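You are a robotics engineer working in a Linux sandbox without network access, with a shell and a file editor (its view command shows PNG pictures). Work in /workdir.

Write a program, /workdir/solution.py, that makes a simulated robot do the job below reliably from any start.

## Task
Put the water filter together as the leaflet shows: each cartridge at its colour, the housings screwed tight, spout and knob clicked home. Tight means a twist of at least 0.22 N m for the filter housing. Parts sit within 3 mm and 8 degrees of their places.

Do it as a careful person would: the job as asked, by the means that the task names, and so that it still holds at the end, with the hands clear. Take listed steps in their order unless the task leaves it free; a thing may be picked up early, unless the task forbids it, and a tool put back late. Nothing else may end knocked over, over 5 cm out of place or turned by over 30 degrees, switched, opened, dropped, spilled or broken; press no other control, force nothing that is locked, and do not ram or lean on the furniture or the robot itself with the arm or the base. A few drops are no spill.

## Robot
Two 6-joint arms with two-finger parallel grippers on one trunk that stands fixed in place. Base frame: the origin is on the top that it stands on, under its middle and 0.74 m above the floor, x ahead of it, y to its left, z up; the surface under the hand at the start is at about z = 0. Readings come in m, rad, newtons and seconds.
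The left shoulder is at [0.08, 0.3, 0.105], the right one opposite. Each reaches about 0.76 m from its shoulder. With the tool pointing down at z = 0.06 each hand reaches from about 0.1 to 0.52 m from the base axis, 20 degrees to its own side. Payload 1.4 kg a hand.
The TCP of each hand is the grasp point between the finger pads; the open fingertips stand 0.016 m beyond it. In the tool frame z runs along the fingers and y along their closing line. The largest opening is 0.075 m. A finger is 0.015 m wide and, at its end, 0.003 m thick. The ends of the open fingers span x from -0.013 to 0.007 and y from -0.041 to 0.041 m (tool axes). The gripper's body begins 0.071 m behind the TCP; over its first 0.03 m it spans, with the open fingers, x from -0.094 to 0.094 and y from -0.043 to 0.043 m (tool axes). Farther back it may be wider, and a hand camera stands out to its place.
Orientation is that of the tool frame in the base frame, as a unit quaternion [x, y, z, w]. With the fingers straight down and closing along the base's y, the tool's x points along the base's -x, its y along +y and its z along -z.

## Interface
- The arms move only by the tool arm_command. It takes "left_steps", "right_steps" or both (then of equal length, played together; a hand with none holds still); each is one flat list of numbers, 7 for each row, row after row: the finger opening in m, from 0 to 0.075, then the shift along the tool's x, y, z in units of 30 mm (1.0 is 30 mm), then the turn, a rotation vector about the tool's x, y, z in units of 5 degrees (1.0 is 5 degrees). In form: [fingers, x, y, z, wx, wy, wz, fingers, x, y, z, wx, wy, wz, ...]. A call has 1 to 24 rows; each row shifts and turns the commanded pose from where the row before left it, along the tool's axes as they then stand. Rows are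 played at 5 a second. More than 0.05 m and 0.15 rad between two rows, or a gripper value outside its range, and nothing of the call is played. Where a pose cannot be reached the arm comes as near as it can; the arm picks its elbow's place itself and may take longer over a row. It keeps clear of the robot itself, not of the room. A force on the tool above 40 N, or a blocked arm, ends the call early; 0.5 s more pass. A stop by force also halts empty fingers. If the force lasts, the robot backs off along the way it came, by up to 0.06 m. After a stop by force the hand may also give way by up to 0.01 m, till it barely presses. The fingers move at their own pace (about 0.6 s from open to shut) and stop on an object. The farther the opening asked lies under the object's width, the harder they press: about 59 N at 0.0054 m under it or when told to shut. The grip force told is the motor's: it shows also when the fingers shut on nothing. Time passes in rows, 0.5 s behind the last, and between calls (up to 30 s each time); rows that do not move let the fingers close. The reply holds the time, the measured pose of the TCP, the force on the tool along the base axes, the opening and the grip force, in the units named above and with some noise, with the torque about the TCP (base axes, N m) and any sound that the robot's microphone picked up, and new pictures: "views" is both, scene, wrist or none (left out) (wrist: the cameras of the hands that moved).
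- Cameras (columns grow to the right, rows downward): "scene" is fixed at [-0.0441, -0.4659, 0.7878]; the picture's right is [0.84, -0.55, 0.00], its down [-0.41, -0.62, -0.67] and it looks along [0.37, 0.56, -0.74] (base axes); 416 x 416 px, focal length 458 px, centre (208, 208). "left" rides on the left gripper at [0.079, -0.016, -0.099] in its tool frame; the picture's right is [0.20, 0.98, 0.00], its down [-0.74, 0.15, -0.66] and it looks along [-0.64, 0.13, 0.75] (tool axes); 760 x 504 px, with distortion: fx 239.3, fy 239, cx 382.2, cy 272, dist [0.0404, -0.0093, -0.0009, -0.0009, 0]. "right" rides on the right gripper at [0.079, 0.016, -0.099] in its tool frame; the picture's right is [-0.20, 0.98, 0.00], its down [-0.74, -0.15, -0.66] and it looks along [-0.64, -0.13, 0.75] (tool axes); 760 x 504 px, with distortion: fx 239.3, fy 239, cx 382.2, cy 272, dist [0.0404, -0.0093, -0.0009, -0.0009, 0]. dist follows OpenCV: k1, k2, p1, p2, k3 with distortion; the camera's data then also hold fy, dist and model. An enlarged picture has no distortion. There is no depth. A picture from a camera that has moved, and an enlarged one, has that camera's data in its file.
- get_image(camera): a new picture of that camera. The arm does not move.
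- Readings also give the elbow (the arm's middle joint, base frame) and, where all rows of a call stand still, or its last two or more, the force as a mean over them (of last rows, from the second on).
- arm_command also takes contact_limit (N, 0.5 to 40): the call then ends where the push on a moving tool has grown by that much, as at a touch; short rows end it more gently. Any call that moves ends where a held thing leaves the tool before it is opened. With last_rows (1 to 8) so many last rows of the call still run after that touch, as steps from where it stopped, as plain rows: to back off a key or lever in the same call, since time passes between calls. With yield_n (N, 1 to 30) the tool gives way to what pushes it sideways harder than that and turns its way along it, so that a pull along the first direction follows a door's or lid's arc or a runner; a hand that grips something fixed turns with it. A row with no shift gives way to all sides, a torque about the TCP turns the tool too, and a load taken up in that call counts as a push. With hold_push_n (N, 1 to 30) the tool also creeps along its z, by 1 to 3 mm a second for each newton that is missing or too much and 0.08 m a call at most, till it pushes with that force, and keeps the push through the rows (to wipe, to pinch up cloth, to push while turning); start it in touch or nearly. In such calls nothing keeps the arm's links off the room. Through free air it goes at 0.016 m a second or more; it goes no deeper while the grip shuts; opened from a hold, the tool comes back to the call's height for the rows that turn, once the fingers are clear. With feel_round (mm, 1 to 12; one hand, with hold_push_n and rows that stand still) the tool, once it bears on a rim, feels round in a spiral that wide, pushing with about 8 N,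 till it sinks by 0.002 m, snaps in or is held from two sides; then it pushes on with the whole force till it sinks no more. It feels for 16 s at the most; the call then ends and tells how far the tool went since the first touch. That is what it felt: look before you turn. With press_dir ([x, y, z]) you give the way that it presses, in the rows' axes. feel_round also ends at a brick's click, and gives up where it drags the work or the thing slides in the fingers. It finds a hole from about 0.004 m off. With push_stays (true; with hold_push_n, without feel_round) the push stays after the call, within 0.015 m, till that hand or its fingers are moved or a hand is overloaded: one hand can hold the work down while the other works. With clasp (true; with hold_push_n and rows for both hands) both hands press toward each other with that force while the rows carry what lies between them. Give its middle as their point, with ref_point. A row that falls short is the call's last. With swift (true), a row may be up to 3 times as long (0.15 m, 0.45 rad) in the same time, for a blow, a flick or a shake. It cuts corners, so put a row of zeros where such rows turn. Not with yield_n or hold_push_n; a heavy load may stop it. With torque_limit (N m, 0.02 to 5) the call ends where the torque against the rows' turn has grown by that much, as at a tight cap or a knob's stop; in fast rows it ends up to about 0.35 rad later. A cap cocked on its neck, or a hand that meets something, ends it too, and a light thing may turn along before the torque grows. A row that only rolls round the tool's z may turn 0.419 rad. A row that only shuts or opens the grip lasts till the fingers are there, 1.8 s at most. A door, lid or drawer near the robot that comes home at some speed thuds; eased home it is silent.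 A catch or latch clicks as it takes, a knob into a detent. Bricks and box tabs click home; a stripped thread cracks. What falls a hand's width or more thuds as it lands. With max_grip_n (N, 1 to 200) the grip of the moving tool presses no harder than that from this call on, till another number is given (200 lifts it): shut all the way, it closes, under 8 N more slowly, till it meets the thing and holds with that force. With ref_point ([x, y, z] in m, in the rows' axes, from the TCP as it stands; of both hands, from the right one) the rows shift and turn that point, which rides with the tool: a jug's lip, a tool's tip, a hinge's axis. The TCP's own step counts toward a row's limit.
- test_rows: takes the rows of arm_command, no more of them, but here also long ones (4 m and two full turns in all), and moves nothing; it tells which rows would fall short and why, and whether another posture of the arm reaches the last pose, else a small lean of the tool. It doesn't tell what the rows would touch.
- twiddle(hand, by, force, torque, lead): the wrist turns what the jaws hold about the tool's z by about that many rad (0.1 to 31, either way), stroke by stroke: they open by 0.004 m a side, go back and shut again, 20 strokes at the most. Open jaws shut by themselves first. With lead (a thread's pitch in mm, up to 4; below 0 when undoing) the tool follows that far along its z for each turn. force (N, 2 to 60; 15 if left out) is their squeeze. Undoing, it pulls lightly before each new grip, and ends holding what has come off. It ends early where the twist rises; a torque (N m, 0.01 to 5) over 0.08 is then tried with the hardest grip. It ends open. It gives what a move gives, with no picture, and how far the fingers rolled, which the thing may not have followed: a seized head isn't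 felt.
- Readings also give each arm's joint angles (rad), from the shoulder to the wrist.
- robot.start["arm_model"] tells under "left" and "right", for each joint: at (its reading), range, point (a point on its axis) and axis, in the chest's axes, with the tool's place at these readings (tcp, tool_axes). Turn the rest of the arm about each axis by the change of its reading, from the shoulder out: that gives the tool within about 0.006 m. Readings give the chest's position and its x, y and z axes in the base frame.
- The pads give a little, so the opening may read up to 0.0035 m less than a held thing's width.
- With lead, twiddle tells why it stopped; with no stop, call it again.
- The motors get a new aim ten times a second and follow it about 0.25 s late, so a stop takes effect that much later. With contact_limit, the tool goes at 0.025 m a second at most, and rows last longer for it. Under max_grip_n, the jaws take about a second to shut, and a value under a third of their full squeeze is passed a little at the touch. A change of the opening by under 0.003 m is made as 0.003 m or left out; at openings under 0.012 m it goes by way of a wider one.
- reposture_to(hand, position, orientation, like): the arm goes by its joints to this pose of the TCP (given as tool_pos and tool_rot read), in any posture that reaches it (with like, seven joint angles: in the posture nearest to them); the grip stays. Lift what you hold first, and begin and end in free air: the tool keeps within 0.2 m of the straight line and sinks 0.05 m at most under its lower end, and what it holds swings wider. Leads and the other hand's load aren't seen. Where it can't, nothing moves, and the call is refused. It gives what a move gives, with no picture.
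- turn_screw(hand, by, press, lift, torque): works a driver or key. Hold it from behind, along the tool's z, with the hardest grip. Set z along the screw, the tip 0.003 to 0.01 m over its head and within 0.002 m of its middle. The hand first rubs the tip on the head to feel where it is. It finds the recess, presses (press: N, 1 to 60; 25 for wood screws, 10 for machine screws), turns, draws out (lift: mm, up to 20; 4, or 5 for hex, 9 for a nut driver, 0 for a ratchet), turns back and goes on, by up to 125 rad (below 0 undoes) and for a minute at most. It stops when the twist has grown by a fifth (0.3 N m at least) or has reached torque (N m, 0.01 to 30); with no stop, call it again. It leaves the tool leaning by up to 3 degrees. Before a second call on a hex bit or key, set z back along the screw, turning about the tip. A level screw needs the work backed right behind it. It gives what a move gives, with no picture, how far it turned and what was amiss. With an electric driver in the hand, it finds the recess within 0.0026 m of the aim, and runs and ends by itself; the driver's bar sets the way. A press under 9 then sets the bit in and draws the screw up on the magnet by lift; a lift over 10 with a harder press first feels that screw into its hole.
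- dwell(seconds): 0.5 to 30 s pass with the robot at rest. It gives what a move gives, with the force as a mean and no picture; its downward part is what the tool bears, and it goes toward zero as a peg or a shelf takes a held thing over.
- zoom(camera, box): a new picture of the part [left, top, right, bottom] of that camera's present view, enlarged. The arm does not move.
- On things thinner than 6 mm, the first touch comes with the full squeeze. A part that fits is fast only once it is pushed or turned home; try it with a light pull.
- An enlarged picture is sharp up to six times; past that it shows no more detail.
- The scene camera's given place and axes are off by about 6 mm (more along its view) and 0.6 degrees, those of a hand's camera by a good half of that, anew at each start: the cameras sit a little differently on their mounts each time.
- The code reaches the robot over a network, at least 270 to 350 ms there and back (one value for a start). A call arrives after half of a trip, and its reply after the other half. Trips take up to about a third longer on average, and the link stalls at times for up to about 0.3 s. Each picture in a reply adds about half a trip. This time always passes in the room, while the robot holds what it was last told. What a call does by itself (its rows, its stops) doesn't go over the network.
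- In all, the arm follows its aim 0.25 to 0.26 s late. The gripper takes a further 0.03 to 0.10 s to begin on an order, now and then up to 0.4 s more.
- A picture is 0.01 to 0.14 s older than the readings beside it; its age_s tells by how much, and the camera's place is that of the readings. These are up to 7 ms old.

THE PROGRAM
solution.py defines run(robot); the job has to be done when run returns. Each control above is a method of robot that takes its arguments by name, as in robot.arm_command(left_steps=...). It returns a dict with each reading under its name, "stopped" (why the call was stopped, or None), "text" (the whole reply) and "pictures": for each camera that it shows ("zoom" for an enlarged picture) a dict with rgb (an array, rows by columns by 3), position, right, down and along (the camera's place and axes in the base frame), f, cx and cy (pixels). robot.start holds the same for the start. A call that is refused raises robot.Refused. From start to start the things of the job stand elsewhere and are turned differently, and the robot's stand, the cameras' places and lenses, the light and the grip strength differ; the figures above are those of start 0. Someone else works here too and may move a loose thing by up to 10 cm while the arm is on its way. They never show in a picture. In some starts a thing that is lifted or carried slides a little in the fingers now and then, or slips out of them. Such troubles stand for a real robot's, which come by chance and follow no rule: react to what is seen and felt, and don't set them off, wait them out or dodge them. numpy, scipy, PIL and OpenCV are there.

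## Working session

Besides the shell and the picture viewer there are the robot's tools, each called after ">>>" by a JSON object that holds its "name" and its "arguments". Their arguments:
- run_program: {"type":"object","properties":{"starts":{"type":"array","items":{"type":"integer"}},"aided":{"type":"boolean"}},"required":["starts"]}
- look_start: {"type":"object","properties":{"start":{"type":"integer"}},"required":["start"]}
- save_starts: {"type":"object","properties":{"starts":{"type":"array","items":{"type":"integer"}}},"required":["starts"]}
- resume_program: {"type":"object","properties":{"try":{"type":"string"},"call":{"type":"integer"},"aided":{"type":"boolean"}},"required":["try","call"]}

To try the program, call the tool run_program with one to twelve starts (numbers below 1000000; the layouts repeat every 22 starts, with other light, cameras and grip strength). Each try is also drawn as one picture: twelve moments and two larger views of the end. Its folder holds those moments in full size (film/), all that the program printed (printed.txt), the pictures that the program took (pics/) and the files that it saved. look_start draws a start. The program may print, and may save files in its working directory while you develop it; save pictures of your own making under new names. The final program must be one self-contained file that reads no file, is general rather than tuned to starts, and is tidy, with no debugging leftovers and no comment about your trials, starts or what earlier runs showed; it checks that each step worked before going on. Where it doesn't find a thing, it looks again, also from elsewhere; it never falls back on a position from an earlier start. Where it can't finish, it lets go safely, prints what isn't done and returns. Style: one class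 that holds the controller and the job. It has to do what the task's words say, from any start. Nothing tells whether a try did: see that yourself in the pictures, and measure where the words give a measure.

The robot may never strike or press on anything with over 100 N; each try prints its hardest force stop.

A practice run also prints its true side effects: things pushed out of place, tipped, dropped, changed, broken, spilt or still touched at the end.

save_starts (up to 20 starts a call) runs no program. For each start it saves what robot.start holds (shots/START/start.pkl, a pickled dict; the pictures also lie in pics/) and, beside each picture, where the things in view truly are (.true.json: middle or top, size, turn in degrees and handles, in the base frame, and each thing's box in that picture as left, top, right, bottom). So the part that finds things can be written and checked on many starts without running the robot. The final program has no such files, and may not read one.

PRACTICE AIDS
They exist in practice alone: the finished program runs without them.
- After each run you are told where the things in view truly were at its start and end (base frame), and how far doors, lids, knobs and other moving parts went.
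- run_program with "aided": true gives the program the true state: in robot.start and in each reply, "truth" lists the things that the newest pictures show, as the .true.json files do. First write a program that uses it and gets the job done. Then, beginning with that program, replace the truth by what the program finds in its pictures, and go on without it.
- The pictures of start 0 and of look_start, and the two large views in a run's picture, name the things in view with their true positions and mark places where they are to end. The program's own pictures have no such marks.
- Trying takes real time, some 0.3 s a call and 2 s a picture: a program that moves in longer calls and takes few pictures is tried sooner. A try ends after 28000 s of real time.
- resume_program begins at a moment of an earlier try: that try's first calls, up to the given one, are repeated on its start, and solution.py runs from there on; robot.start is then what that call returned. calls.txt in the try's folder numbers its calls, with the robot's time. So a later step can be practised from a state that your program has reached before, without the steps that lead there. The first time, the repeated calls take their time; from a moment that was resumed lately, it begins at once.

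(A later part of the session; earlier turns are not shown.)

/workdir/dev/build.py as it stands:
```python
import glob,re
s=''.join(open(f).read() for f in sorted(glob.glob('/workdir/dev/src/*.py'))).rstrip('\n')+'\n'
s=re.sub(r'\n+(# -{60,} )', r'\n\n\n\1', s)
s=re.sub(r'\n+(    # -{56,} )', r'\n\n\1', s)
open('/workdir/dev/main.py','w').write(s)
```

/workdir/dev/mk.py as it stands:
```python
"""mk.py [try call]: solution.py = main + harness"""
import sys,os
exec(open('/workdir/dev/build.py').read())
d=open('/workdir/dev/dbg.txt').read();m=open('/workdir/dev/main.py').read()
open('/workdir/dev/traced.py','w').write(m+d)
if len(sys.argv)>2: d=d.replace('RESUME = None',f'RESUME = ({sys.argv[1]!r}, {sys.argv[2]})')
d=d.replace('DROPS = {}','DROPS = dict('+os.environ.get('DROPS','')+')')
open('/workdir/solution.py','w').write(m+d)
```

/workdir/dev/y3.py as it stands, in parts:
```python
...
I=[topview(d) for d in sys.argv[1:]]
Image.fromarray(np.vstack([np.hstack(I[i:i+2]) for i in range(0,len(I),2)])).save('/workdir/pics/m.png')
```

```bash
cd /workdir/runs; for d in 053_start137 053_start21 053_start126; do echo $d; ls $d/pics | grep png | tr '\n' ' ' | sed 's/.png//g'; echo; done; cat /workdir/dev/raw.py; sed -n 1,12p 053_start137/calls.txt
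```

```text
053_start137
000_left 000_right 000_scene 001_scene 010_left 013_left 017_left 020_left 024_left 028_left 031_left 036_right 039_right 043_right 047_right 051_right 054_right 056_right 059_scene 060_scene 063_left 071_left 075_left 081_left 084_left 094_scene 096_left 100_left 101_scene 102_scene 104_left 111_left 114_left 118_left 120_left 126_scene 128_left 132_left 133_scene 134_scene 137_left 145_left 149_left 151_left 154_left 160_scene 162_left 167_left 168_scene 169_scene 172_left 181_left 183_left 188_left 196_left 197_scene 198_scene 201_left 209_left 212_left 217_left 226_left 227_scene 228_scene 231_left 237_left 241_left 245_left 252_left 253_scene 254_scene 256_left 264_left 268_left 275_left 281_left 285_left 297_left 298_scene 300_left 365_left 366_scene 367_scene 369_left 372_left 380_left 383_left 391_left 398_left 401_left 409_left 410_scene 412_left 508_left 509_scene 510_scene 512_left 517_right 519_right 524_right 528_right 535_right 542_right 545_right 552_right 553_scene 557_left 637_left 638_scene 639_scene 642_left 649_left 653_left 655_left 685_left 686_scene 687_scene 692_right 698_right 700_right 707_right 717_right 718_scene 721_right 723_right 727_left 741_left 742_scene 
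053_start21
000_left 000_right 000_scene 001_scene 010_left 013_left 017_left 020_left 024_left 026_left 030_left 035_right 039_right 042_right 046_right 050_right 054_right 057_right 059_scene 060_scene 064_left 071_left 073_left 077_left 079_left 089_scene 091_left 098_left 099_scene 100_scene 102_left 110_left 114_left 116_left 118_left 123_scene 125_left 129_left 130_scene 131_scene 133_left 141_left 144_left 151_left 156_left 162_scene 164_left 169_left 170_scene 171_scene 174_left 180_left 183_left 185_left 194_left 195_scene 196_scene 198_left 203_left 207_left 214_left 227_left 228_scene 229_scene 232_left 240_left 245_left 253_left 260_left 261_scene 262_scene 265_left 271_left 275_left 282_left 288_left 294_left 303_left 306_left 307_scene 310_left 405_left 406_scene 407_scene 410_left 417_left 419_left 427_left 434_left 441_left 453_left 454_scene 456_left 532_left 533_scene 534_scene 536_left 541_right 547_right 551_right 559_right 563_right 566_right 578_right 579_scene 583_left 661_left 662_scene 663_scene 666_left 673_left 675_left 677_left 690_left 691_scene 692_scene 697_right 704_right 706_right 713_right 725_right 726_scene 729_right 731_right 735_left 747_left 748_scene 
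053_start126
000_left 000_right 000_scene 001_scene 010_left 013_left 017_left 021_left 025_left 028_left 032_left 038_right 042_right 046_right 048_right 051_right 055_right 058_right 062_scene 063_scene 067_left 073_left 077_left 079_left 082_left 090_scene 092_left 100_left 101_scene 102_scene 105_left 111_left 114_left 116_left 118_left 123_scene 125_left 133_left 134_scene 135_scene 138_left 146_left 149_left 157_left 159_left 165_scene 167_left 171_left 172_scene 173_scene 176_left 183_left 185_left 192_left 201_left 202_scene 203_scene 205_left 214_left 218_left 223_left 233_left 234_scene 235_scene 238_left 243_left 248_left 255_left 266_left 267_scene 268_scene 270_left 278_left 282_left 289_left 293_left 300_left 313_left 314_scene 316_left 397_left 399_scene 400_scene 403_left 408_right 415_right 419_right 431_scene 436_left 447_left 450_left 455_left 460_left 467_left 476_left 477_scene 479_left 553_left 554_scene 555_scene 558_left 560_left 564_right 570_right 575_right 587_scene 592_left 603_left 605_left 612_left 620_left 623_left 634_left 635_scene 637_left 694_left 695_scene 696_scene 698_left 706_left 709_left 716_left 731_left 732_scene 733_scene 736_left 741_left 743_left 750_left 758_left 759_scene 762_left 766_right 770_left 785_left 786_scene 
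"""raw.py dir:n ... : raw pictures"""
from rp import *
ims=[];logs={}
for x in sys.argv[1:]:
    d,n=x.split(':');logs.setdefault(d,None);logs[d]=logs[d] or readlog(d);n=int(n)
    while not logs[d][n][2]['pictures']: n-=1
    r=decoded(logs[d][n][2]);im=list(r['pictures'].values())[0]['rgb'].copy();cv2.putText(im,f'{d}:{n}',(5,20),0,.7,(255,0,0),2);ims.append(im)
mont(ims,2)
1 0.2 s get_image
2 5.9 s arm_command
3 9.7 s arm_command
4 12.5 s arm_command
5 15.7 s arm_command
6 20.9 s arm_command
7 21.2 s get_image
8 27.8 s arm_command
9 28.1 s get_image
10 32.1 s arm_command
11 35.5 s arm_command
12 35.8 s get_image
```

```bash
mkdir -p /workdir/pics; cd /workdir/dev; cat > pm.py <<'E'
"""pm.py dir:name ... -> /workdir/pics/m.png"""
import sys,cv2,numpy as np
ims=[]
for x in sys.argv[1:]:
    d,n=x.split(':');im=cv2.imread(f'/workdir/runs/{d}/pics/{n}.png')
    if im.shape[1]<500: im=cv2.resize(im,(504,504),interpolation=cv2.INTER_CUBIC)
    c=np.zeros((504,760,3),np.uint8);c[:,:im.shape[1]]=im
    cv2.putText(c,x,(5,495),0,.7,(0,0,255),2);ims.append(c)
while len(ims)%2: ims.append(0*ims[0])
cv2.imwrite('/workdir/pics/m.png',np.vstack([np.hstack(ims[i:i+2]) for i in range(0,len(ims),2)]))
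E
python pm.py 053_start137:167_left 053_start137:252_left 053_start21:169_left 053_start21:260_left 053_start126:171_left 053_start126:785_left
```

```text
(no output)
```

View /workdir/pics/m.png

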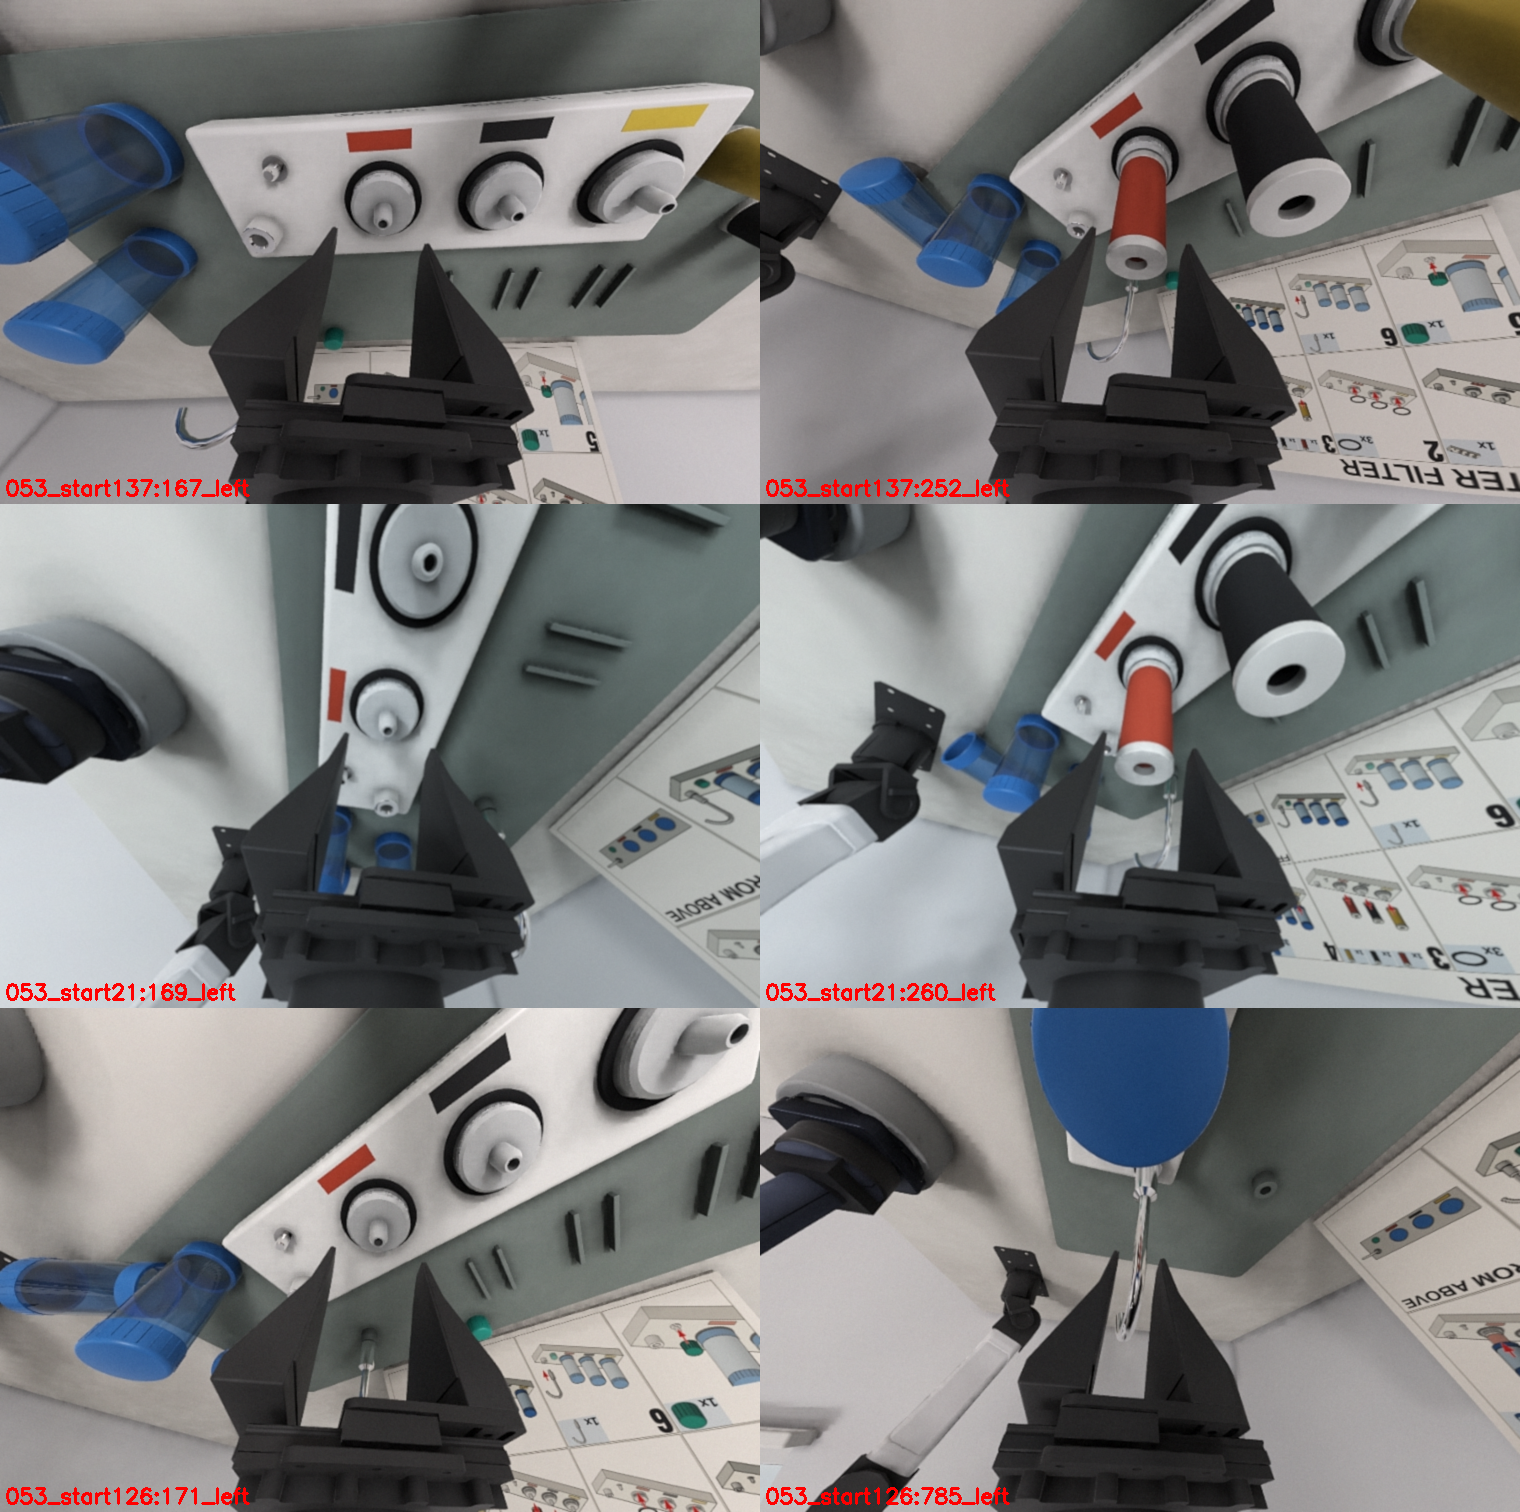

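```bash
cd /workdir/dev; python pm.py 053_start21:098_left 053_start21:194_left 053_start126:731_left 053_start126:766_right 053_start126:759_scene 053_start122:000_scene
```

```text
(no output)
```

View /workdir/pics/m.png

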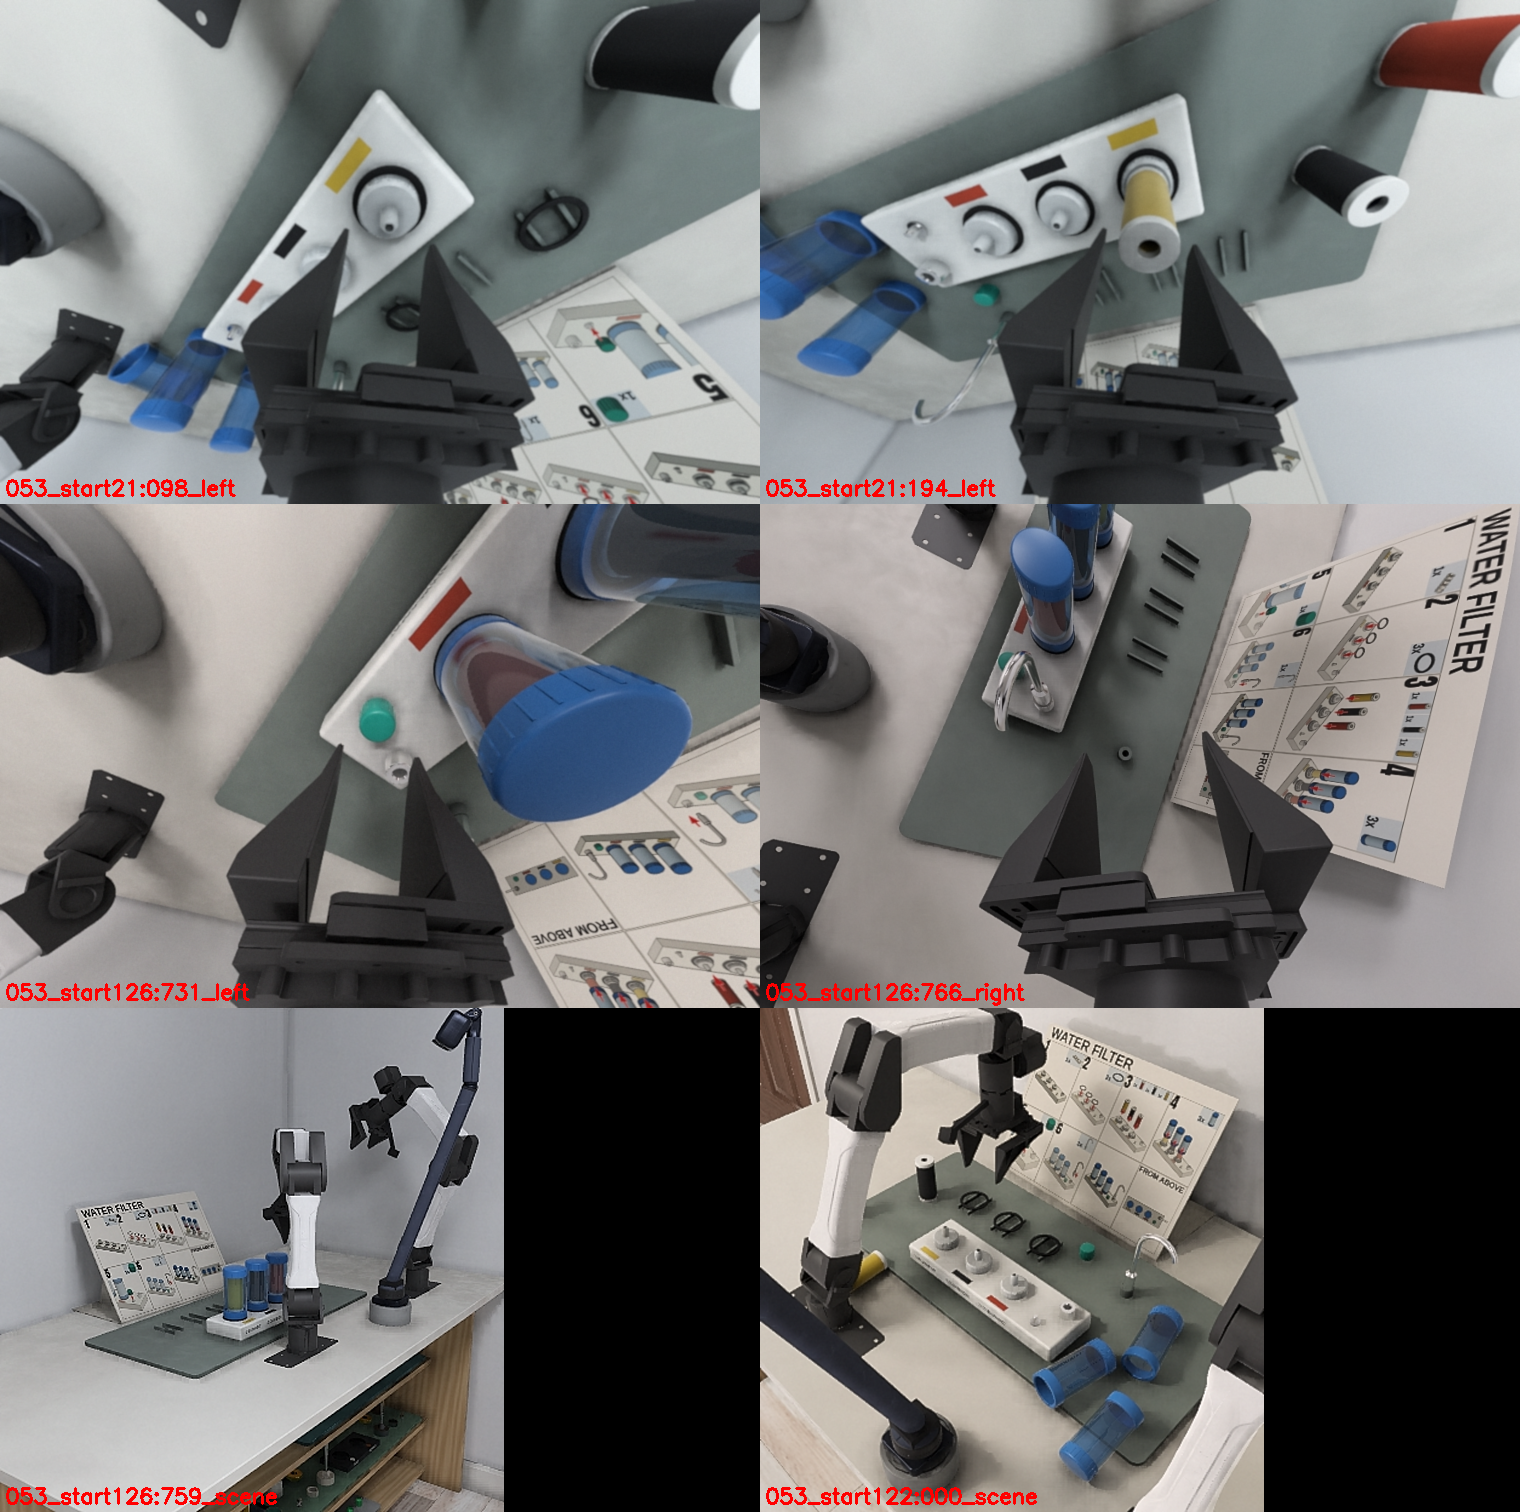

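```bash
cd /workdir/dev; cat pl.sh; N=400 ./pl.sh 052_start98 205 262 | cut -c1-200 | head -90
```

```text
#!/bin/bash
# pl.sh dir from to : compact printed.txt between call numbers
awk -v a=${2:-0} -v b=${3:-99999} '{ if (match($0,/^#[0-9]+/)) n=substr($0,2,RLENGTH-1)+0; if (n>=a && n<=b) print }' $(ls /workdir/runs/$1/trace.txt /workdir/runs/$1/printed.txt 2>/dev/null | tail -1) | sed -E 's/ +/ /g; s/\[ /[/g; s/measure //; s/good //; s/share //; s/score //' | cut -c1-170
#207 499s look l 193 0.9 
 black cartridge n1 79 0.94 0.50/0.50 [-0.6 38.1 61.1] ax [-4. 3. 1000.] moved [-0.8 0.2 -0.4] ERR [0.2 0.2 -0.9] tilt 0.3/0
#207 499s === step 4 black cartridge try 2
#208 499s === step 5 red cartridge try 1
#209 499s take red cartridge [-54.8 336.4 10. ] ax [-0. 0. 1000.] left tilt 15 at [0.1 0.1 48.2]
#212 510s look l 22 0.85 
 red cartridge n1 77 0.94 1.00/1.00 [-54.2 337.5 9.3] ax [0. -2. 1000.] moved [0.6 1. -0.7] ERR [-0.2 -0.6 -0.7] tilt 0.1/0
#215 519s shut 35.4 32.1
#217 521s look l 23 0.88 
 inspect H0 [51, 43, 37] 1.00 of 39 [-54.9 334.8 38.7] ax [5. 5. 1000.] moved [-0.3 0.1 0.1] ERR [-0.7 -1. -1.3] tilt 0.4/0
#220 535s look l 112 0.86 
 inspect H0 [52, 44, 38] 0.97 of 39 [-0.1 -43. 118.4] ax [7. -14. 1000.] moved [0.1 -0.1 -0.2] ERR [-0.8 0.4 -0.6] tilt 0.9/1
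#225 545s lower 24.0 [-0.5 -44.5 85.2] ax [4. 2. 1000.]
#226 545s look l 93 0.81 
 inspect H0 [53, 45, 39] 1.00 of 39 [-0.3 -44.3 85.1] ax [2. -0. 1000.] moved [0. -0. -0.] ERR [-0.2 -0.3 -0.9] tilt 0.1/0
#227 549s lower 22.0 [0.7 -43.9 83.7] ax [-1. -2. 1000.]
#229 553s press 2.5 [-0.9 -43.1 60.9] ax [2. -6. 1000.] [0.3, 0.2, 3.7] 
#233 559s look l 123 0.85 
 red cartridge n1 81 0.98 1.00/1.00 [-0.3 -43.8 60.7] ax [-3. 4. 1000.] moved [-0.5 0.3 -0.8] ERR [-0.5 0.3 -1.3] tilt 0.3/0
#233 559s === step 5 red cartridge try 2
#234 559s LOST black cartridge [-0.6 38.1 61.1] ax [-4. 3. 1000.]
#236 567s look l 136 0.79 
 black cartridge n2 30 0.36 -0.04/0.58 UNSOUND [50.4 89.4 9.4] ax [-74. -45. 996.] moved [-5. 0.3 -0.7] ERR [48.1 -32.6 -52.7] tilt 5.0/0
 black cartridge n1 17 0.27 0.10/0.75 UNSOUND [-366.9 -490. 18.6] ax [478. 878. -34.] moved [-1.8 -0.1 -0.1] ERR [-345.4 -406.5 -89.9] tilt 91.9/0
 black cartridge n2 60 0.36 0.30/1.21 UNSOUND [10.3 48.5 47.5] ax [-12. 4. 1000.] moved [0.7 0.2 2. ] ERR [10.7 10.6 -14.5] tilt 0.7/0
 black cartridge n2 29 0.26 -0.11/1.36 UNSOUND [-16.1 14.3 69.7] ax [547. 828. -124.] moved [-4.8 -1.2 1.4] ERR [9.5 13.6 -42.9] tilt 97.1/0
 black cartridge n2 120 0.82 0.34/1.09 [-1.1 37.7 61.1] ax [1. 6. 1000.] moved [-1. -0. -0.4] ERR [-0. -0. -0.9] tilt 0.3/0
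#239 580s look r 158 0.92 
 black cartridge n2 30 0.36 -0.04/0.58 UNSOUND [50.4 89.4 9.4] ax [-74. -45. 996.] moved [-5. 0.3 -0.7] ERR [48.1 -32.6 -52.7] tilt 5.0/0
 black cartridge n1 17 0.27 0.10/0.75 UNSOUND [-366.9 -490. 18.6] ax [478. 878. -34.] moved [-1.8 -0.1 -0.1] ERR [-345.4 -406.5 -89.9] tilt 91.9/0
 black cartridge n3 84 0.40 0.06/2.04 UNSOUND [3.8 43.8 50.2] ax [20. 27. 999.] moved [-0. -3.4 4.6] ERR [5.7 7. -11.9] tilt 1.9/0
 black cartridge n3 28 0.18 -0.42/1.25 UNSOUND [-8.2 15.8 63.2] ax [468. 879. -96.] moved [-0.5 2.6 -3.8] ERR [13.9 17.4 -48.1] tilt 95.5/0
 black cartridge n3 162 0.84 0.82/1.58 [-1.1 37.6 61.3] ax [1. 6. 1000.] moved [-1.1 -0.1 -0.2] ERR [-0.1 -0.1 -0.7] tilt 0.3/0
#241 589s look r 98 0.64 
 black cartridge n3 30 0.20 -0.38/1.33 UNSOUND [52.6 90.3 7.8] ax [-74. -36. 997.] moved [-2.8 1.5 -2.4] ERR [50.2 -31.4 -54.4] tilt 4.8/0
 black cartridge n3 32 0.14 0.02/0.93 UNSOUND [209.4 732.4 15.2] ax [496. 862. 104.] moved [3.4 0.3 2.7] ERR [232.8 651.2 -87.1] tilt 84.0/0
 black cartridge n4 99 0.32 -0.63/2.65 UNSOUND [-5.6 51.4 49.6] ax [13. -28. 1000.] moved [3.1 -2.7 4.1] ERR [-4. 12.1 -12.4] tilt 1.8/0
 black cartridge n4 50 0.22 -0.70/1.50 UNSOUND [-6.4 13.9 76.6] ax [238. 966. -101.] moved [-0.5 -4. 9.4] ERR [5.3 19.3 -34.9] tilt 95.8/0
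 black cartridge n4 243 0.88 1.25/2.01 [-0.7 38.1 60.5] ax [3. 4. 1000.] moved [-0.6 0.3 -1. ] ERR [0.4 0.3 -1.5] tilt 0.3/0
#241 589s === step 4 black cartridge try 3
#242 589s === step 5 red cartridge try 3
#243 589s === step 6 blue housing try 1
#244 589s take blue housing [-34.2 -225.1 10. ] ax [-0. 0. 1000.] left tilt 30 at [-0.1 0.1 77.2]
#249 613s look l 39 0.8 
 blue housing n1 65 0.77 0.67/0.67 [-34.9 -225.2 9. ] ax [1. 1. 1000.] moved [-0.6 -0.1 -1. ] ERR [0.2 -0.2 -1. ] tilt 0.1/0
#254 624s shut 52.6 33.0
#256 626s look l 30 0.75 
 inspect H0 [68, 61, 55] 0.90 of 60 [-35.6 -222.2 34.9] ax [22. -16. 1000.] moved [0.3 0. 0.4] ERR [0.6 -0.1 -0.1] tilt 1.6/1
#259 637s look l 62 0.87 
 inspect H0 [71, 64, 58] 0.95 of 60 [-1.5 120.8 178.1] ax [10. -5. 1000.] moved [0.2 0.1 -0.1] ERR [1.1 -0.5 -1.9] tilt 0.6/0
```

```bash
cd /workdir/dev; N=400 ./pl.sh 052_start94 668 700 | cut -c1-220 | head -50; grep -h -i -E "tighten" /workdir/runs/052_start*/trace.txt | cut -c1-200 | head -50
```

```text
#668 1481s lower 13.0 [-25.5 -114.8 61.7] ax [1. -0. 1000.]
#670 1484s press 2.5 [-24.8 -114.6 52.1] ax [-8. -1. 1000.] [0.6, 0.1, 4.8] 
#671 1485s press 7 [-25. -115.2 51.3] ax [-6. 2. 1000.] [-1.9, -3.1, 8.4] 
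#672 1487s press 12 [-24.9 -116.5 49.7] ax [-7. 4. 1000.] [-0.8, 0.0, 13.5] 
#673 1488s press 16 [-25.8 -117.7 46.5] ax [-2. 13. 1000.] [-0.7, -2.1, 16.8] 
#674 1490s press 19 [-27.4 -119.1 43.5] ax [-0. 18. 1000.] [-1.3, -4.9, 21.2] 
#675 1491s press 22 [-26.7 -120.1 42.1] ax [-3. 15. 1000.] [-2.3, -4.1, 23.8] 
#676 1492s press 25 [-26.7 -120.8 41.8] ax [-5. 21. 1000.] [-3.0, -5.1, 25.1] 
#677 1494s press 28 [-26.6 -121.6 40.7] ax [-6. 20. 1000.] [-3.7, -4.4, 28.2] 
#678 1495s press 31 [-26.3 -122.1 40.6] ax [-9. 24. 1000.] [-3.8, -7.9, 32.1] 
 #679 right hand out of reach, approached as far as the arm can: row 2 (row 2: the arm would meet the robot's body; short by 0.004 m and 0.017 rad)
#680 1498s press 34 [-26.1 -122.5 40.3] ax [-9. 24. 1000.] [-2.1, -6.7, 34.9] 
#683 1504s RESYNC right [-92.6 7.8 -56. -46.2 -545. 8.2] [0.6, -0.1, 0.4]
#685 1509s look r 191 0.95 
 teal knob n1 32 1.00 0.82/0.82 [-26.2 -113.8 49.3] ax [-2. -1. 1000.] moved [-0.2 0.2 0.3] ERR [0.8 0.2 -0.7] tilt 0.2/0
#685 1509s === step 9 teal knob try 2
#686 1509s take teal knob [-26.2 -113.8 45.5] ax [-0. -0. 1000.] right tilt 0 at [0.5 -0.9 21. ]
#687 1517s RESYNC right [2.8 4.1 -11.5 -31.6 1.6 -14.5] [-2.1, -0.5, -0.8]
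#689 1518s look r 79 0.94 
 teal knob n1 41 1.00 1.00/1.00 [-25.7 -115.5 46.1] ax [1. 0. 1000.] moved [0.5 -1.8 0.6] ERR [1.3 -1.5 -3.9] tilt 0.1/0
#696 1531s shut 25.0 40.4
#698 1533s look r 62 0.84 
 inspect H0 [27, 19, 14] 0.91 of 23 [-26.8 -114.3 76.3] ax [9. 0. 1000.] moved [-1.7 1. 3.1] ERR [0.3 -0.3 -0.7] tilt 0.5/0
#700 1537s look r 71 0.9 
 inspect H0 [32, 24, 18] 0.96 of 23 [-26.5 -114.2 100.9] ax [2. -0. 1000.] moved [-0.3 0.2 0.5] ERR [-0.5 -0.2 -0.1] tilt 0.1/1
```

```bash
cd /workdir/dev; N=400 ./pl.sh 052_start94 640 668 | cut -c1-220 | head -40;  echo ......; N=400 ./pl.sh 052_start94 700 740 | cut -c1-220 | head -50; for d in /workdir/runs/052_start*; do echo $(basename $d) $(grep -E "press|snap|=== step (9|10)" $d/trace.txt | awk '/step 9/{k=1} k' | grep -B1 -E "snap" | grep -oE "press [0-9.]+|snap" | tr '\n' ' '); done
```

```text
#646 1433s look r 107 0.98 
 blue housing n1 75 0.89 0.39/0.68 [-0.3 -43.1 47.9] ax [-1. -1. 1000.] moved [-0.4 0.9 -1.6] ERR [-0.4 0.9 -2.1] tilt 0.1/0
#646 1433s === step 8 blue housing try 3
#647 1433s === step 9 teal knob try 1
#648 1433s take teal knob [133.1 -54.1 10. ] ax [-0. -0. 1000.] right tilt 30 at [-2.7 -1.6 20.4]
#651 1444s look r 47 0.89 
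 teal knob n1 31 0.74 0.92/0.92 [133.6 -52.5 9.6] ax [0. 0. 1000.] moved [0.5 1.6 -0.4] ERR [-0.4 1.5 -0.4] tilt 0.0/0
#658 1456s shut 25.0 39.7
#660 1458s look r 52 0.85 
 inspect H0 [35, 26, 20] 1.00 of 25 [131.8 -53.7 37.4] ax [1. 9. 1000.] moved [-0.1 -0.4 -0.3] ERR [-0.2 0.4 -0.6] tilt 0.5/1
#663 1470s look r 174 0.95 
 inspect H0 [21, 13, 7] 0.76 of 25 [-24.3 -116.5 98.6] ax [9. 16. 1000.] moved [0.3 0.4 -0.4] ERR [-0.2 0.6 -0.4] tilt 1.0/1
#665 1476s lower 15.0 [-26.1 -114.1 63.6] ax [1. 1. 1000.]
#666 1476s look r 169 0.9 
 inspect H0 [28, 20, 14] 0.96 of 25 [-24.9 -113.9 62.6] ax [5. 11. 1000.] moved [1.1 0.8 -0.9] ERR [1.2 1.2 -1.4] tilt 0.7/0
#668 1481s lower 13.0 [-25.5 -114.8 61.7] ax [1. -0. 1000.]
......
#700 1537s look r 71 0.9 
 inspect H0 [32, 24, 18] 0.96 of 23 [-26.5 -114.2 100.9] ax [2. -0. 1000.] moved [-0.3 0.2 0.5] ERR [-0.5 -0.2 -0.1] tilt 0.1/1
#702 1543s lower 15.0 [-26.1 -114.7 63.6] ax [3. 2. 1000.]
#703 1543s look r 64 0.84 
 inspect H0 [26, 19, 13] 0.96 of 23 [-26.8 -114.1 64.5] ax [0. 4. 1000.] moved [-0.4 0.5 0.7] ERR [-0.8 1. 0.5] tilt 0.2/1
#704 1546s lower 13.0 [-25.9 -113.8 61.4] ax [-1. 3. 1000.]
#706 1549s press 2.5 [-26.6 -114.4 49.9] ax [3. 6. 1000.] [-0.1, 0.4, 4.1] 
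#707 1551s press 7 [-26.2 -114.8 49.4] ax [-0. 5. 1000.] [1.1, 1.6, 9.7] 
#708 1552s press 12 [-26. -114.9 49.1] ax [-0. 9. 1000.] [1.3, 0.7, 14.0] 
 #709 heard: snap
#709 1553s press 16 [-26.2 -114.8 48.2] ax [-0. 9. 1000.] [-0.9, -0.2, 17.1] CLICK
#710 1554s press 19 [-25.9 -115.1 47.9] ax [-0. 9. 1000.] [-1.7, 0.7, 20.2] CLICK
#714 1561s look r 71 0.86 
 teal knob n1 42 1.00 1.00/1.00 [-26.2 -114.1 47.6] ax [0. 1. 1000.] moved [-0.2 -0.1 -1.4] ERR [-0.2 -0.1 -1.4] tilt 0.1/0
#714 1561s === step 9 teal knob try 3
#715 1561s === step 10 chrome spout try 1
#716 1561s take chrome spout [150.7 -158.1 11.7] ax [-4. -85. 996.] right tilt 40 at [0.5 -0. 112.2]
 no route (0.02, 0.5)
#720 1582s look r 98 0.95 
 chrome spout n1 72 0.69 0.78/0.60 [149.1 -158. 10. ] ax [10. -78. 997.] moved [-0.5 0.6 -1.7] yaw -90.3/-90.0 ERR [-0.3 0.9 -0.5] tilt 4.5/4
#726 1594s shut 7.7 58.0
#728 1596s look r 92 0.93 
 inspect H0 [41, 36, 26] 0.71 of 68 [148.3 -158.3 35.5] ax [18. -73. 997.] moved [0.9 0.1 0.7] yaw -90.7/-90.0 ERR [0.3 1. 0.2] tilt 4.3/4
#731 1606s look r 125 0.99 
 inspect H0 [57, 49, 47] 0.84 of 68 [19. -139.9 100.2] ax [4. 12. 1000.] moved [0.1 -0. -0. ] yaw -90.0/-90.0 ERR [1.2 1.1 1.6] tilt 0.7/1
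#737 1616s lower 20.0 [21.9 -138.6 68.3] ax [-7. 5. 1000.]
#738 1616s look r 119 0.98 
 inspect H0 [72, 65, 60] 0.91 of 68 [21.6 -138.5 67.8] ax [-7. 8. 1000.] moved [-0. -0. 0.1] yaw -89.8/-90.0 ERR [1.2 1.1 1. ] tilt 0.6/1
052_start66 press 12 snap press 19 snap
052_start71 press 12 snap press 12 snap
052_start73 press 12 snap press 16 snap
052_start75 press 12 snap press 12 snap
052_start78 press 7 snap press 12 snap
052_start80 press 12 snap press 19 snap
052_start89 press 7 snap press 16 snap
052_start90 press 16 snap press 19 snap
052_start92 press 12 snap press 12 snap
052_start94 press 12 snap press 16 snap
052_start98 press 7 snap press 12 snap
052_start99 press 12 snap press 12 snap
```

```bash
cd /workdir/dev; N=400 ./pl.sh 052_start66 285 420 | cut -c1-200 | head -70; cat dbg.txt | head -150
```

```text
#285 651s screw left tilt 12 x 105
#287 658s look l 117 0.91 
#293 674s stroke 11 8 twist 0.08
#299 689s stroke 11 8 twist 0.09
#303 702s stroke 11 8 twist 0.06
#308 715s stroke 11 8 twist 0.06
#314 730s stroke 11 8 twist 0.1
#319 743s stroke 11 8 twist 0.05
#324 757s stroke 11 8 twist 0.07
#329 770s stroke 11 8 twist 0.05
#333 782s stroke 11 8 twist 0.06
#339 797s stroke 11 8 twist 0.03
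#345 812s stroke 11 8 twist 0.51
#350 819s shut 53.1 29.0
 twist 0.26
 twist 0.43
 twist 0.53
#358 830s look l 110 0.87 
 blue housing n1 78 0.96 0.72/0.99 [0.3 120.4 47.6] ax [2. 1. 1000.] moved [0.5 0.5 -1.9] ERR [0.5 0.5 -2.4] tilt 0.1/0
#358 830s === step 6 blue housing try 3
#359 830s === step 7 blue housing try 1
#360 830s take blue housing [59.6 -269.9 10. ] ax [-0. 0. 1000.] right tilt 45 at [-0.7 -0.2 77.1]
#363 847s look r 55 0.86 
 blue housing n1 83 0.98 1.00/1.00 [61.2 -269.8 8.5] ax [-1. -1. 1000.] moved [1.5 0.1 -1.5] ERR [1.1 0.2 -1.5] tilt 0.1/0
#366 855s shut 52.7 34.7
#368 857s look r 50 0.88 
 inspect H0 [63, 56, 52] 0.92 of 60 [58.2 -271.2 34.9] ax [0. -4. 1000.] moved [-0.8 -0.3 -0.5] ERR [0.2 -0.4 -2.1] tilt 0.2/1
#370 865s look r 32 0.97 
 inspect H0 [67, 59, 53] 0.97 of 60 [0.9 35.5 190.6] ax [2. 7. 1000.] moved [-0.1 -0.1 -0. ] ERR [-0. 0.9 -1.4] tilt 0.4/1
#376 877s lower 99.0 [0.4 36.5 154.9] ax [4. 9. 1000.]
#377 877s look r 56 0.97 
 inspect H0 [67, 59, 53] 0.93 of 61 [-0.5 37.1 154.5] ax [5. 9. 1000.] moved [0.1 -0.1 -0. ] ERR [-0.2 0.6 -1.5] tilt 0.6/2
#383 888s lower 80.0 [-1.1 38.5 136.7] ax [3. 3. 1000.]
#384 888s look r 65 0.97 
 inspect H0 [71, 63, 58] 0.95 of 61 [-0.1 38.1 136.7] ax [2. 5. 1000.] moved [0. -0. -0.1] ERR [-0. 0.4 -1.4] tilt 0.3/1
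#389 900s lower 8.0 [-1.3 38.6 66.7] ax [0. 2. 1000.]
#390 900s look r 86 0.93 
 inspect H0 [52, 44, 38] 0.83 of 60 [-0.6 38.3 66.9] ax [-6. 2. 1000.] moved [-0.1 0.1 0.1] ERR [0.1 1.4 -1.1] tilt 0.4/1
#396 910s lower 5.0 [-1.4 35.4 61.7] ax [4. 11. 1000.]
#398 913s press 2.5 [-0.6 38.2 57. ] ax [2. 1. 1000.] [-1.3, -1.4, 3.9] 
#402 919s look r 91 0.9 
 blue housing n1 73 0.85 0.60/0.73 [0.3 38.9 57.5] ax [2. 8. 1000.] moved [0.4 1.4 -1.5] ERR [0.4 1.4 -1.5] tilt 0.4/0
#402 919s === step 7 blue housing try 2
#403 919s screw left tilt 12 x 105
#407 934s look l 162 0.91 
#416 955s stroke 11 8 twist 0.07
#420 968s stroke 11 8 twist 0.09


# ================================================================ development harness
import pickle, time, os, functools
RESUME = None
DROPS = {}
import builtins, sys


def print(*a, **k):
    if os.getcwd().endswith('/dev'):
        return builtins.print(*a, **k)
    with open('trace.txt', 'a') as h:
        builtins.print(*a, file=h)
    if str(a[0]).startswith(('Not fitted', 'The filter is')):
        builtins.print(*a)


np.set_printoptions(precision=3, suppress=True, linewidth=170)
KINDS = {k.name: k for k in (SEAL, CARTRIDGE, HOUSING, KNOB, SPOUT)}
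TRUE_NAMES = {'seal': 'seal', 'cartridge': 'cartridge', 'housing': 'filter housing', 'knob': 'knob', 'spout': 'filter spout'}


def mm(v):
    return (np.asarray(v) * 1000).round(1)


class Logged:
    drop = None

    def __init__(s, robot, n=0):
        s._r, s._f, s.start, s.Refused, s.n, s.last, s.truth = robot, open('log.pkl', 'wb'), robot.start, robot.Refused, n, robot.start, []
        s._put('start', {}, robot.start)

    def _put(s, name, k, r):
        r = dict(r)
        r['pictures'] = {c: {**p, 'rgb': cv2.imencode('.png', np.asarray(p['rgb']))[1]} for c, p in r.get('pictures', {}).items()}
        pickle.dump((s.n, name, k, r), s._f)
        s._f.flush()

    def __getattr__(s, name):
        f = getattr(s._r, name)

        def call(**k):
            s.n += 1
            if name == 'arm_command' and s.drop is not None:
                key = [c for c in k if c.endswith('_steps')][0]
                rows = np.array(k[key]).reshape(-1, 7)
                at = int(s.drop[0] * (len(rows) - 1))
                rows[at:at + 3, 0] = s.drop[1]
                k[key], s.drop = np.vstack([rows, np.zeros((5, 7))])[:max(24, len(rows))].ravel().tolist(), None
            try:
                r = f(**k)
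            except s.Refused as e:
                s.n -= 1
                raise
            s._put(name, k, r)
            s.last = r if 'time' in r else s.last
            if r.get('pictures'):
                s.truth = r.get('truth', [])
            odd = [l for l in r['text'].split('\n') if not l.startswith(('left_', 'right_', 'chest', 'time', 'stopped', 'left joints allow', 'right joints allow')) and name != 'get_image']
            if r.get('stopped') or odd:
                print(f'      #{s.n}', r.get('stopped') or '', *odd)
            return r
        return call


def pname(p):
    return f'{p.colour} {p.kind.name}'


def pstr(p):
    return 'lost' if p.pose is None else f'{mm(p.pose[:3, 3])} ax {mm(p.pose[:3, 2]).round()}'


class Traced(FilterAssembly):
    base_true = None
    keep_states = True

    def say(s, *a):
        print(f'#{s.robot.n} {s.robot.last.get("time", 0):.0f}s', *a, flush=True)

    def versus(s, p):
        for t in s.robot.truth:
            if t['name'] == 'water filter base':
                s.base_true = frame(np.array(t['centre']) * [1, 1, 0], turn(Z, math.radians(t['yaw'] + 90)))
        T = [t for t in s.robot.truth if TRUE_NAMES[p.kind.name] in t['name'] and (p.kind is not HOUSING or 'seal' not in t['name'])]
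        s.true = None
        if s.base_true is None or not T or p.pose is None:
            return ''
        mid = middle_of(p.kind, p.pose) + (0.029 * p.pose[:3, 0] + 0.0025 * p.pose[:3, 2] if p.kind is SPOUT else 0)
        P = apply(inverse(s.base_true), np.array([t['centre'] for t in T]))
        i = np.argmin(norm(P - mid))
        s.true = P[i]
        yaw = f'yaw {math.degrees(math.atan2(p.pose[1, 0], p.pose[0, 0])):.1f}/{T[i]["yaw"]} ' * (p.kind is SPOUT)
        return f'{yaw}ERR {mm(mid - P[i])} tilt {math.degrees(math.acos(np.clip(p.pose[2, 2], -1, 1))):.1f}/{T[i].get("tilt", 0)}'

    def save(s):
        if s.keep_states:
            pickle.dump({k: v for k, v in vars(s).items() if k not in ('robot', 'reply')}, open(f'state{s.robot.n}.pkl', 'wb'))

    def load(s, path):
        vars(s).update(pickle.load(open(path, 'rb')), loaded=True)
        for p in s.parts + s.steps:
            p.kind = KINDS[p.kind.name]
        for a in s.arms:
            vars(a).setdefault('told_mounts', [])

    loaded = False

    def open_up(s):
        if not s.loaded:
            super().open_up()

    def prepare(s):
        if s.loaded:
            return
        super().prepare()
        s.steps = s.steps[DROPS.get('first', 0):]
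        s.say('prepared; station', mm(s.station[:3, 3]), [st.colour for st in s.steps[3:6]])
        for p in s.parts:
            print('    ', pname(p), pstr(p), 'vote', round(p.vote, 2), s.versus(p))

    def advance(s, step):
        s.save()
        if [st is step for st in s.steps].index(True) > DROPS.get('until', 99):
            s.look_scene()
            raise StopIteration
        s.say('=== step', [st is step for st in s.steps].index(True), pname(step), 'try', step.tries)
        return super().advance(step)

    def recover(s, step):
        s.say('=== recover')
        return super().recover(step)

    def play(s, arm, path, touching=False):
        s.depth = getattr(s, 'depth', 0) + 1
        if s.depth > 1:
            s.say('  RESYNC', arm.name, mm(tool_steps(np.array([arm.q, path[-1]]))[0]), s.reply[arm.name + '_force'])
        try:
            return super().play(arm, path, touching)
        finally:
            s.depth -= 1

    def route(s, arm, goal, *a):
        r = super().route(arm, goal, *a)
        if r is not None and arm.held is not None and DROPS.get(arm.held.kind.name, 0) > 0:
            import random
            if random.random() < DROPS.get('p', 1):
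                DROPS[arm.held.kind.name] -= 1
```

```bash
cd /workdir/runs; for d in 052_start*; do echo "$d"; awk '/screw (left|right)/{printf "\n   %s:", $4} /stroke/{printf " %s", $NF} /^ +twist/{printf " T%s", $NF} END{print ""}' $d/trace.txt | grep -v '^$'; done; sed -n 150,330p /workdir/dev/dbg.txt | grep -n -A14 "def tighten\|def sweep\|def stroke"
```

```text
052_start66
   left: 0.08 0.09 0.06 0.06 0.1 0.05 0.07 0.05 0.06 0.03 0.51 T0.26 T0.43 T0.53
   left: 0.07 0.09 0.08 0.02 0.07 0.05 0.04 0.08 0.1 0.09 0.37 T0.26 T0.35 T0.64
   left: 0.01 0.05 0.06 0.09 0.04 0.04 0.07 0.07 0.03 0.29 T0.28 T0.48 T0.64
052_start71
   left: 0.09 0.06 0.05 0.1 0.11 0.09 0.04 0.1 0.05 0.05 0.45 T0.29 T0.5 T0.6
   left: 0.07 0.1 0.1 0.06 0.04 0.09 0.07 0.05 0.07 0.09 0.5 T0.27 T0.4 T0.56
   left: 0.05 0.06 0.08 0.05 0.08 0.05 0.08 0.05 0.05 0.17 0.27 T0.16 T0.33 T0.53
052_start73
   left: 0.05 0.09 0.01 0.08 0.12 0.08 0.05 0.08 0.07 0.09 0.29 T0.33 T0.5 T0.62
   left: 0.05 0.06 0.08 0.07 0.03 0.07 0.07 0.07 0.08 0.4 T0.21 T0.38 T0.57
   left: 0.03 0.07 0.06 0.06 0.04 0.04 0.06 0.09 0.06 -0.03 0.23 T0.29 T0.43 T0.58
052_start75
   left: 0.04 0.06 0.05 0.04 0.05 0.02 0.02 0.12 0.08 0.01 0.27 T0.46 T0.36 T0.44 T0.62
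   left: 0.04 0.04 0.11 0.07 0.09 0.08 0.07 0.09 0.05 0.06 0.13 0.25 T0.49 T0.64
   left: 0.04 0.08 0.03 0.08 0.02 0.02 0.04 0.11 0.09 0.0 0.26 T0.35 T0.39 T0.58
052_start78
   left: 0.11 0.08 0.07 0.03 0.15 0.08 0.08 0.07 0.06 0.1 0.41 T0.24 T0.43 T0.69
   left: 0.07 0.07 0.09 0.08 0.08 0.03 0.08 0.09 0.09 0.43 T0.18 T0.4 T0.62
   left: 0.08 0.12 0.1 0.07 0.05 0.12 0.06 0.08 0.08 0.41 T0.33 T0.51 T0.59
052_start80
   left: 0.05 0.03 0.07 0.03 0.04 0.06 0.09 0.09 0.03 0.34 T0.19 T0.34 T0.44 T0.41 T0.57
   left: 0.11 0.03 0.05 0.12 0.05 0.06 0.02 0.03 0.06 0.37 T0.24 T0.42 T0.62
   left: 0.06 0.11 0.07 0.06 0.06 0.05 0.1 0.04 0.1 0.07 0.35 T0.25 T0.44 T0.64
052_start89
   left: 0.06 0.03 0.07 0.06 0.03 0.02 0.09 0.05 0.06 0.12 0.16 0.1 0.21 T0.26 T0.42 T0.6
   left: 0.08 0.05 0.11 0.04 0.03 0.06 0.05 0.07 0.04 0.33 T0.29 T0.39 T0.55
   left: 0.07 0.03 0.05 0.08 0.03 0.07 0.08 0.08 0.07 0.02 0.34 T0.14 T0.37 T0.55
052_start90
   left: 0.09 0.08 0.08 0.1 0.05 0.08 0.05 0.07 0.02 0.34 T0.25 T0.36 T0.5 T0.54
   left: 0.12 0.08 0.07 0.09 0.08 0.06 0.06 0.0 0.05 0.39 T0.27 T0.49 T0.68
   left: 0.09 0.09 0.07 0.04 0.05 0.08 0.05 0.03 0.07 0.33 T0.24 T0.44 T0.57
052_start92
   left: 0.06 0.08 0.07 0.07 0.06 0.08 0.12 0.02 0.04 0.05 0.38 T0.23 T0.44 T0.56
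   left: 0.04 0.04 0.07 0.06 0.07 0.08 0.09 0.1 0.1 0.3 T0.3 T0.48 T0.62
   left: 0.06 0.07 0.09 0.03 0.04 0.04 0.08 0.07 0.08 0.24 T0.26 T0.37 T0.57
052_start94
   left: 0.08 0.05 0.05 0.06 0.07 0.05 0.06 0.08 0.11 0.34 T0.29 T0.48 T0.55
   left: 0.05 0.01 0.07 0.08 0.06 0.09 0.09 0.06 0.05 0.2 T0.37 T0.52
   right: 0.04 0.08 0.01 0.09 0.1 0.08 0.07 0.01 0.07 0.1 0.31 T0.31 T0.38 T0.47 T0.6
052_start98
   left: 0.06 0.08 0.06 0.05 0.07 0.04 0.11 0.08 0.04 0.1 0.27 T0.35 T0.48 T0.58
   left: 0.05 0.06 0.03 0.05 0.01 0.07 0.04 0.02 0.05 0.08 0.18 0.22 T0.34 T0.5
   left: 0.02 0.04 0.08 0.05 0.1 0.03 0.07 0.09 0.08 0.06 0.26 T0.31 T0.43 T0.47 T0.59
052_start99
   left: 0.02 0.07 0.06 0.04 0.08 0.08 0.09 0.09 0.1 0.09 0.34 T0.16 T0.28 T0.54
   left: 0.06 0.05 0.09 0.07 0.08 0.1 0.07 0.05 0.07 0.28 T0.18 T0.39 T0.45 T0.47 T0.52
   left: 0.09 0.07 0.06 0.07 0.06 0.13 0.03 0.01 0.06 0.24 T0.14 T0.28 T0.58
130:    def stroke(s, arm, tools, squeeze, *a, **k):
131-        s.quiet = True
132-        t = super().stroke(arm, tools, squeeze, *a, **k)
133-        s.quiet = False
134-        s.say('  stroke', squeeze, len(tools), 'twist', t)
135-        return t
136-
137:    def sweep(s, arm, tools, touching):
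138-        t = super().sweep(arm, tools, touching)
139-        if touching and len(tools) == 2:
140-            print('        twist', t)
141-        return t
142-
143-
144-def run(robot):
145-    job = Traced(Logged(robot, RESUME[1] if RESUME else 0))
146-    if RESUME:
147-        job.load(f'/workdir/runs/{RESUME[0]}/state{RESUME[1]}.pkl')
148-        job.note(robot.start)
149-    for st in job.steps:
150-        st.tries = min(st.tries, 2)
151-    try:
```

```bash
cd /workdir/dev; python mk.py; tail -22 /workdir/solution.py; grep -n "^DROPS\|^RESUME" /workdir/solution.py; df -h /workdir | tail -1; du -sh /workdir/runs
```

```text
        s.say('  stroke', squeeze, len(tools), 'twist', t)
        return t

    def sweep(s, arm, tools, touching):
        t = super().sweep(arm, tools, touching)
        if touching and len(tools) == 2:
            print('        twist', t)
        return t


def run(robot):
    job = Traced(Logged(robot, RESUME[1] if RESUME else 0))
    if RESUME:
        job.load(f'/workdir/runs/{RESUME[0]}/state{RESUME[1]}.pkl')
        job.note(robot.start)
    for st in job.steps:
        st.tries = min(st.tries, 2)
    try:
        job.run()
    except StopIteration:
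        pass
    job.say('end; cpu', round(time.process_time()))
2063:RESUME = None
2064:DROPS = dict()
/dev/vda        252G   14G   69G  17% /
11G	/workdir/runs
```

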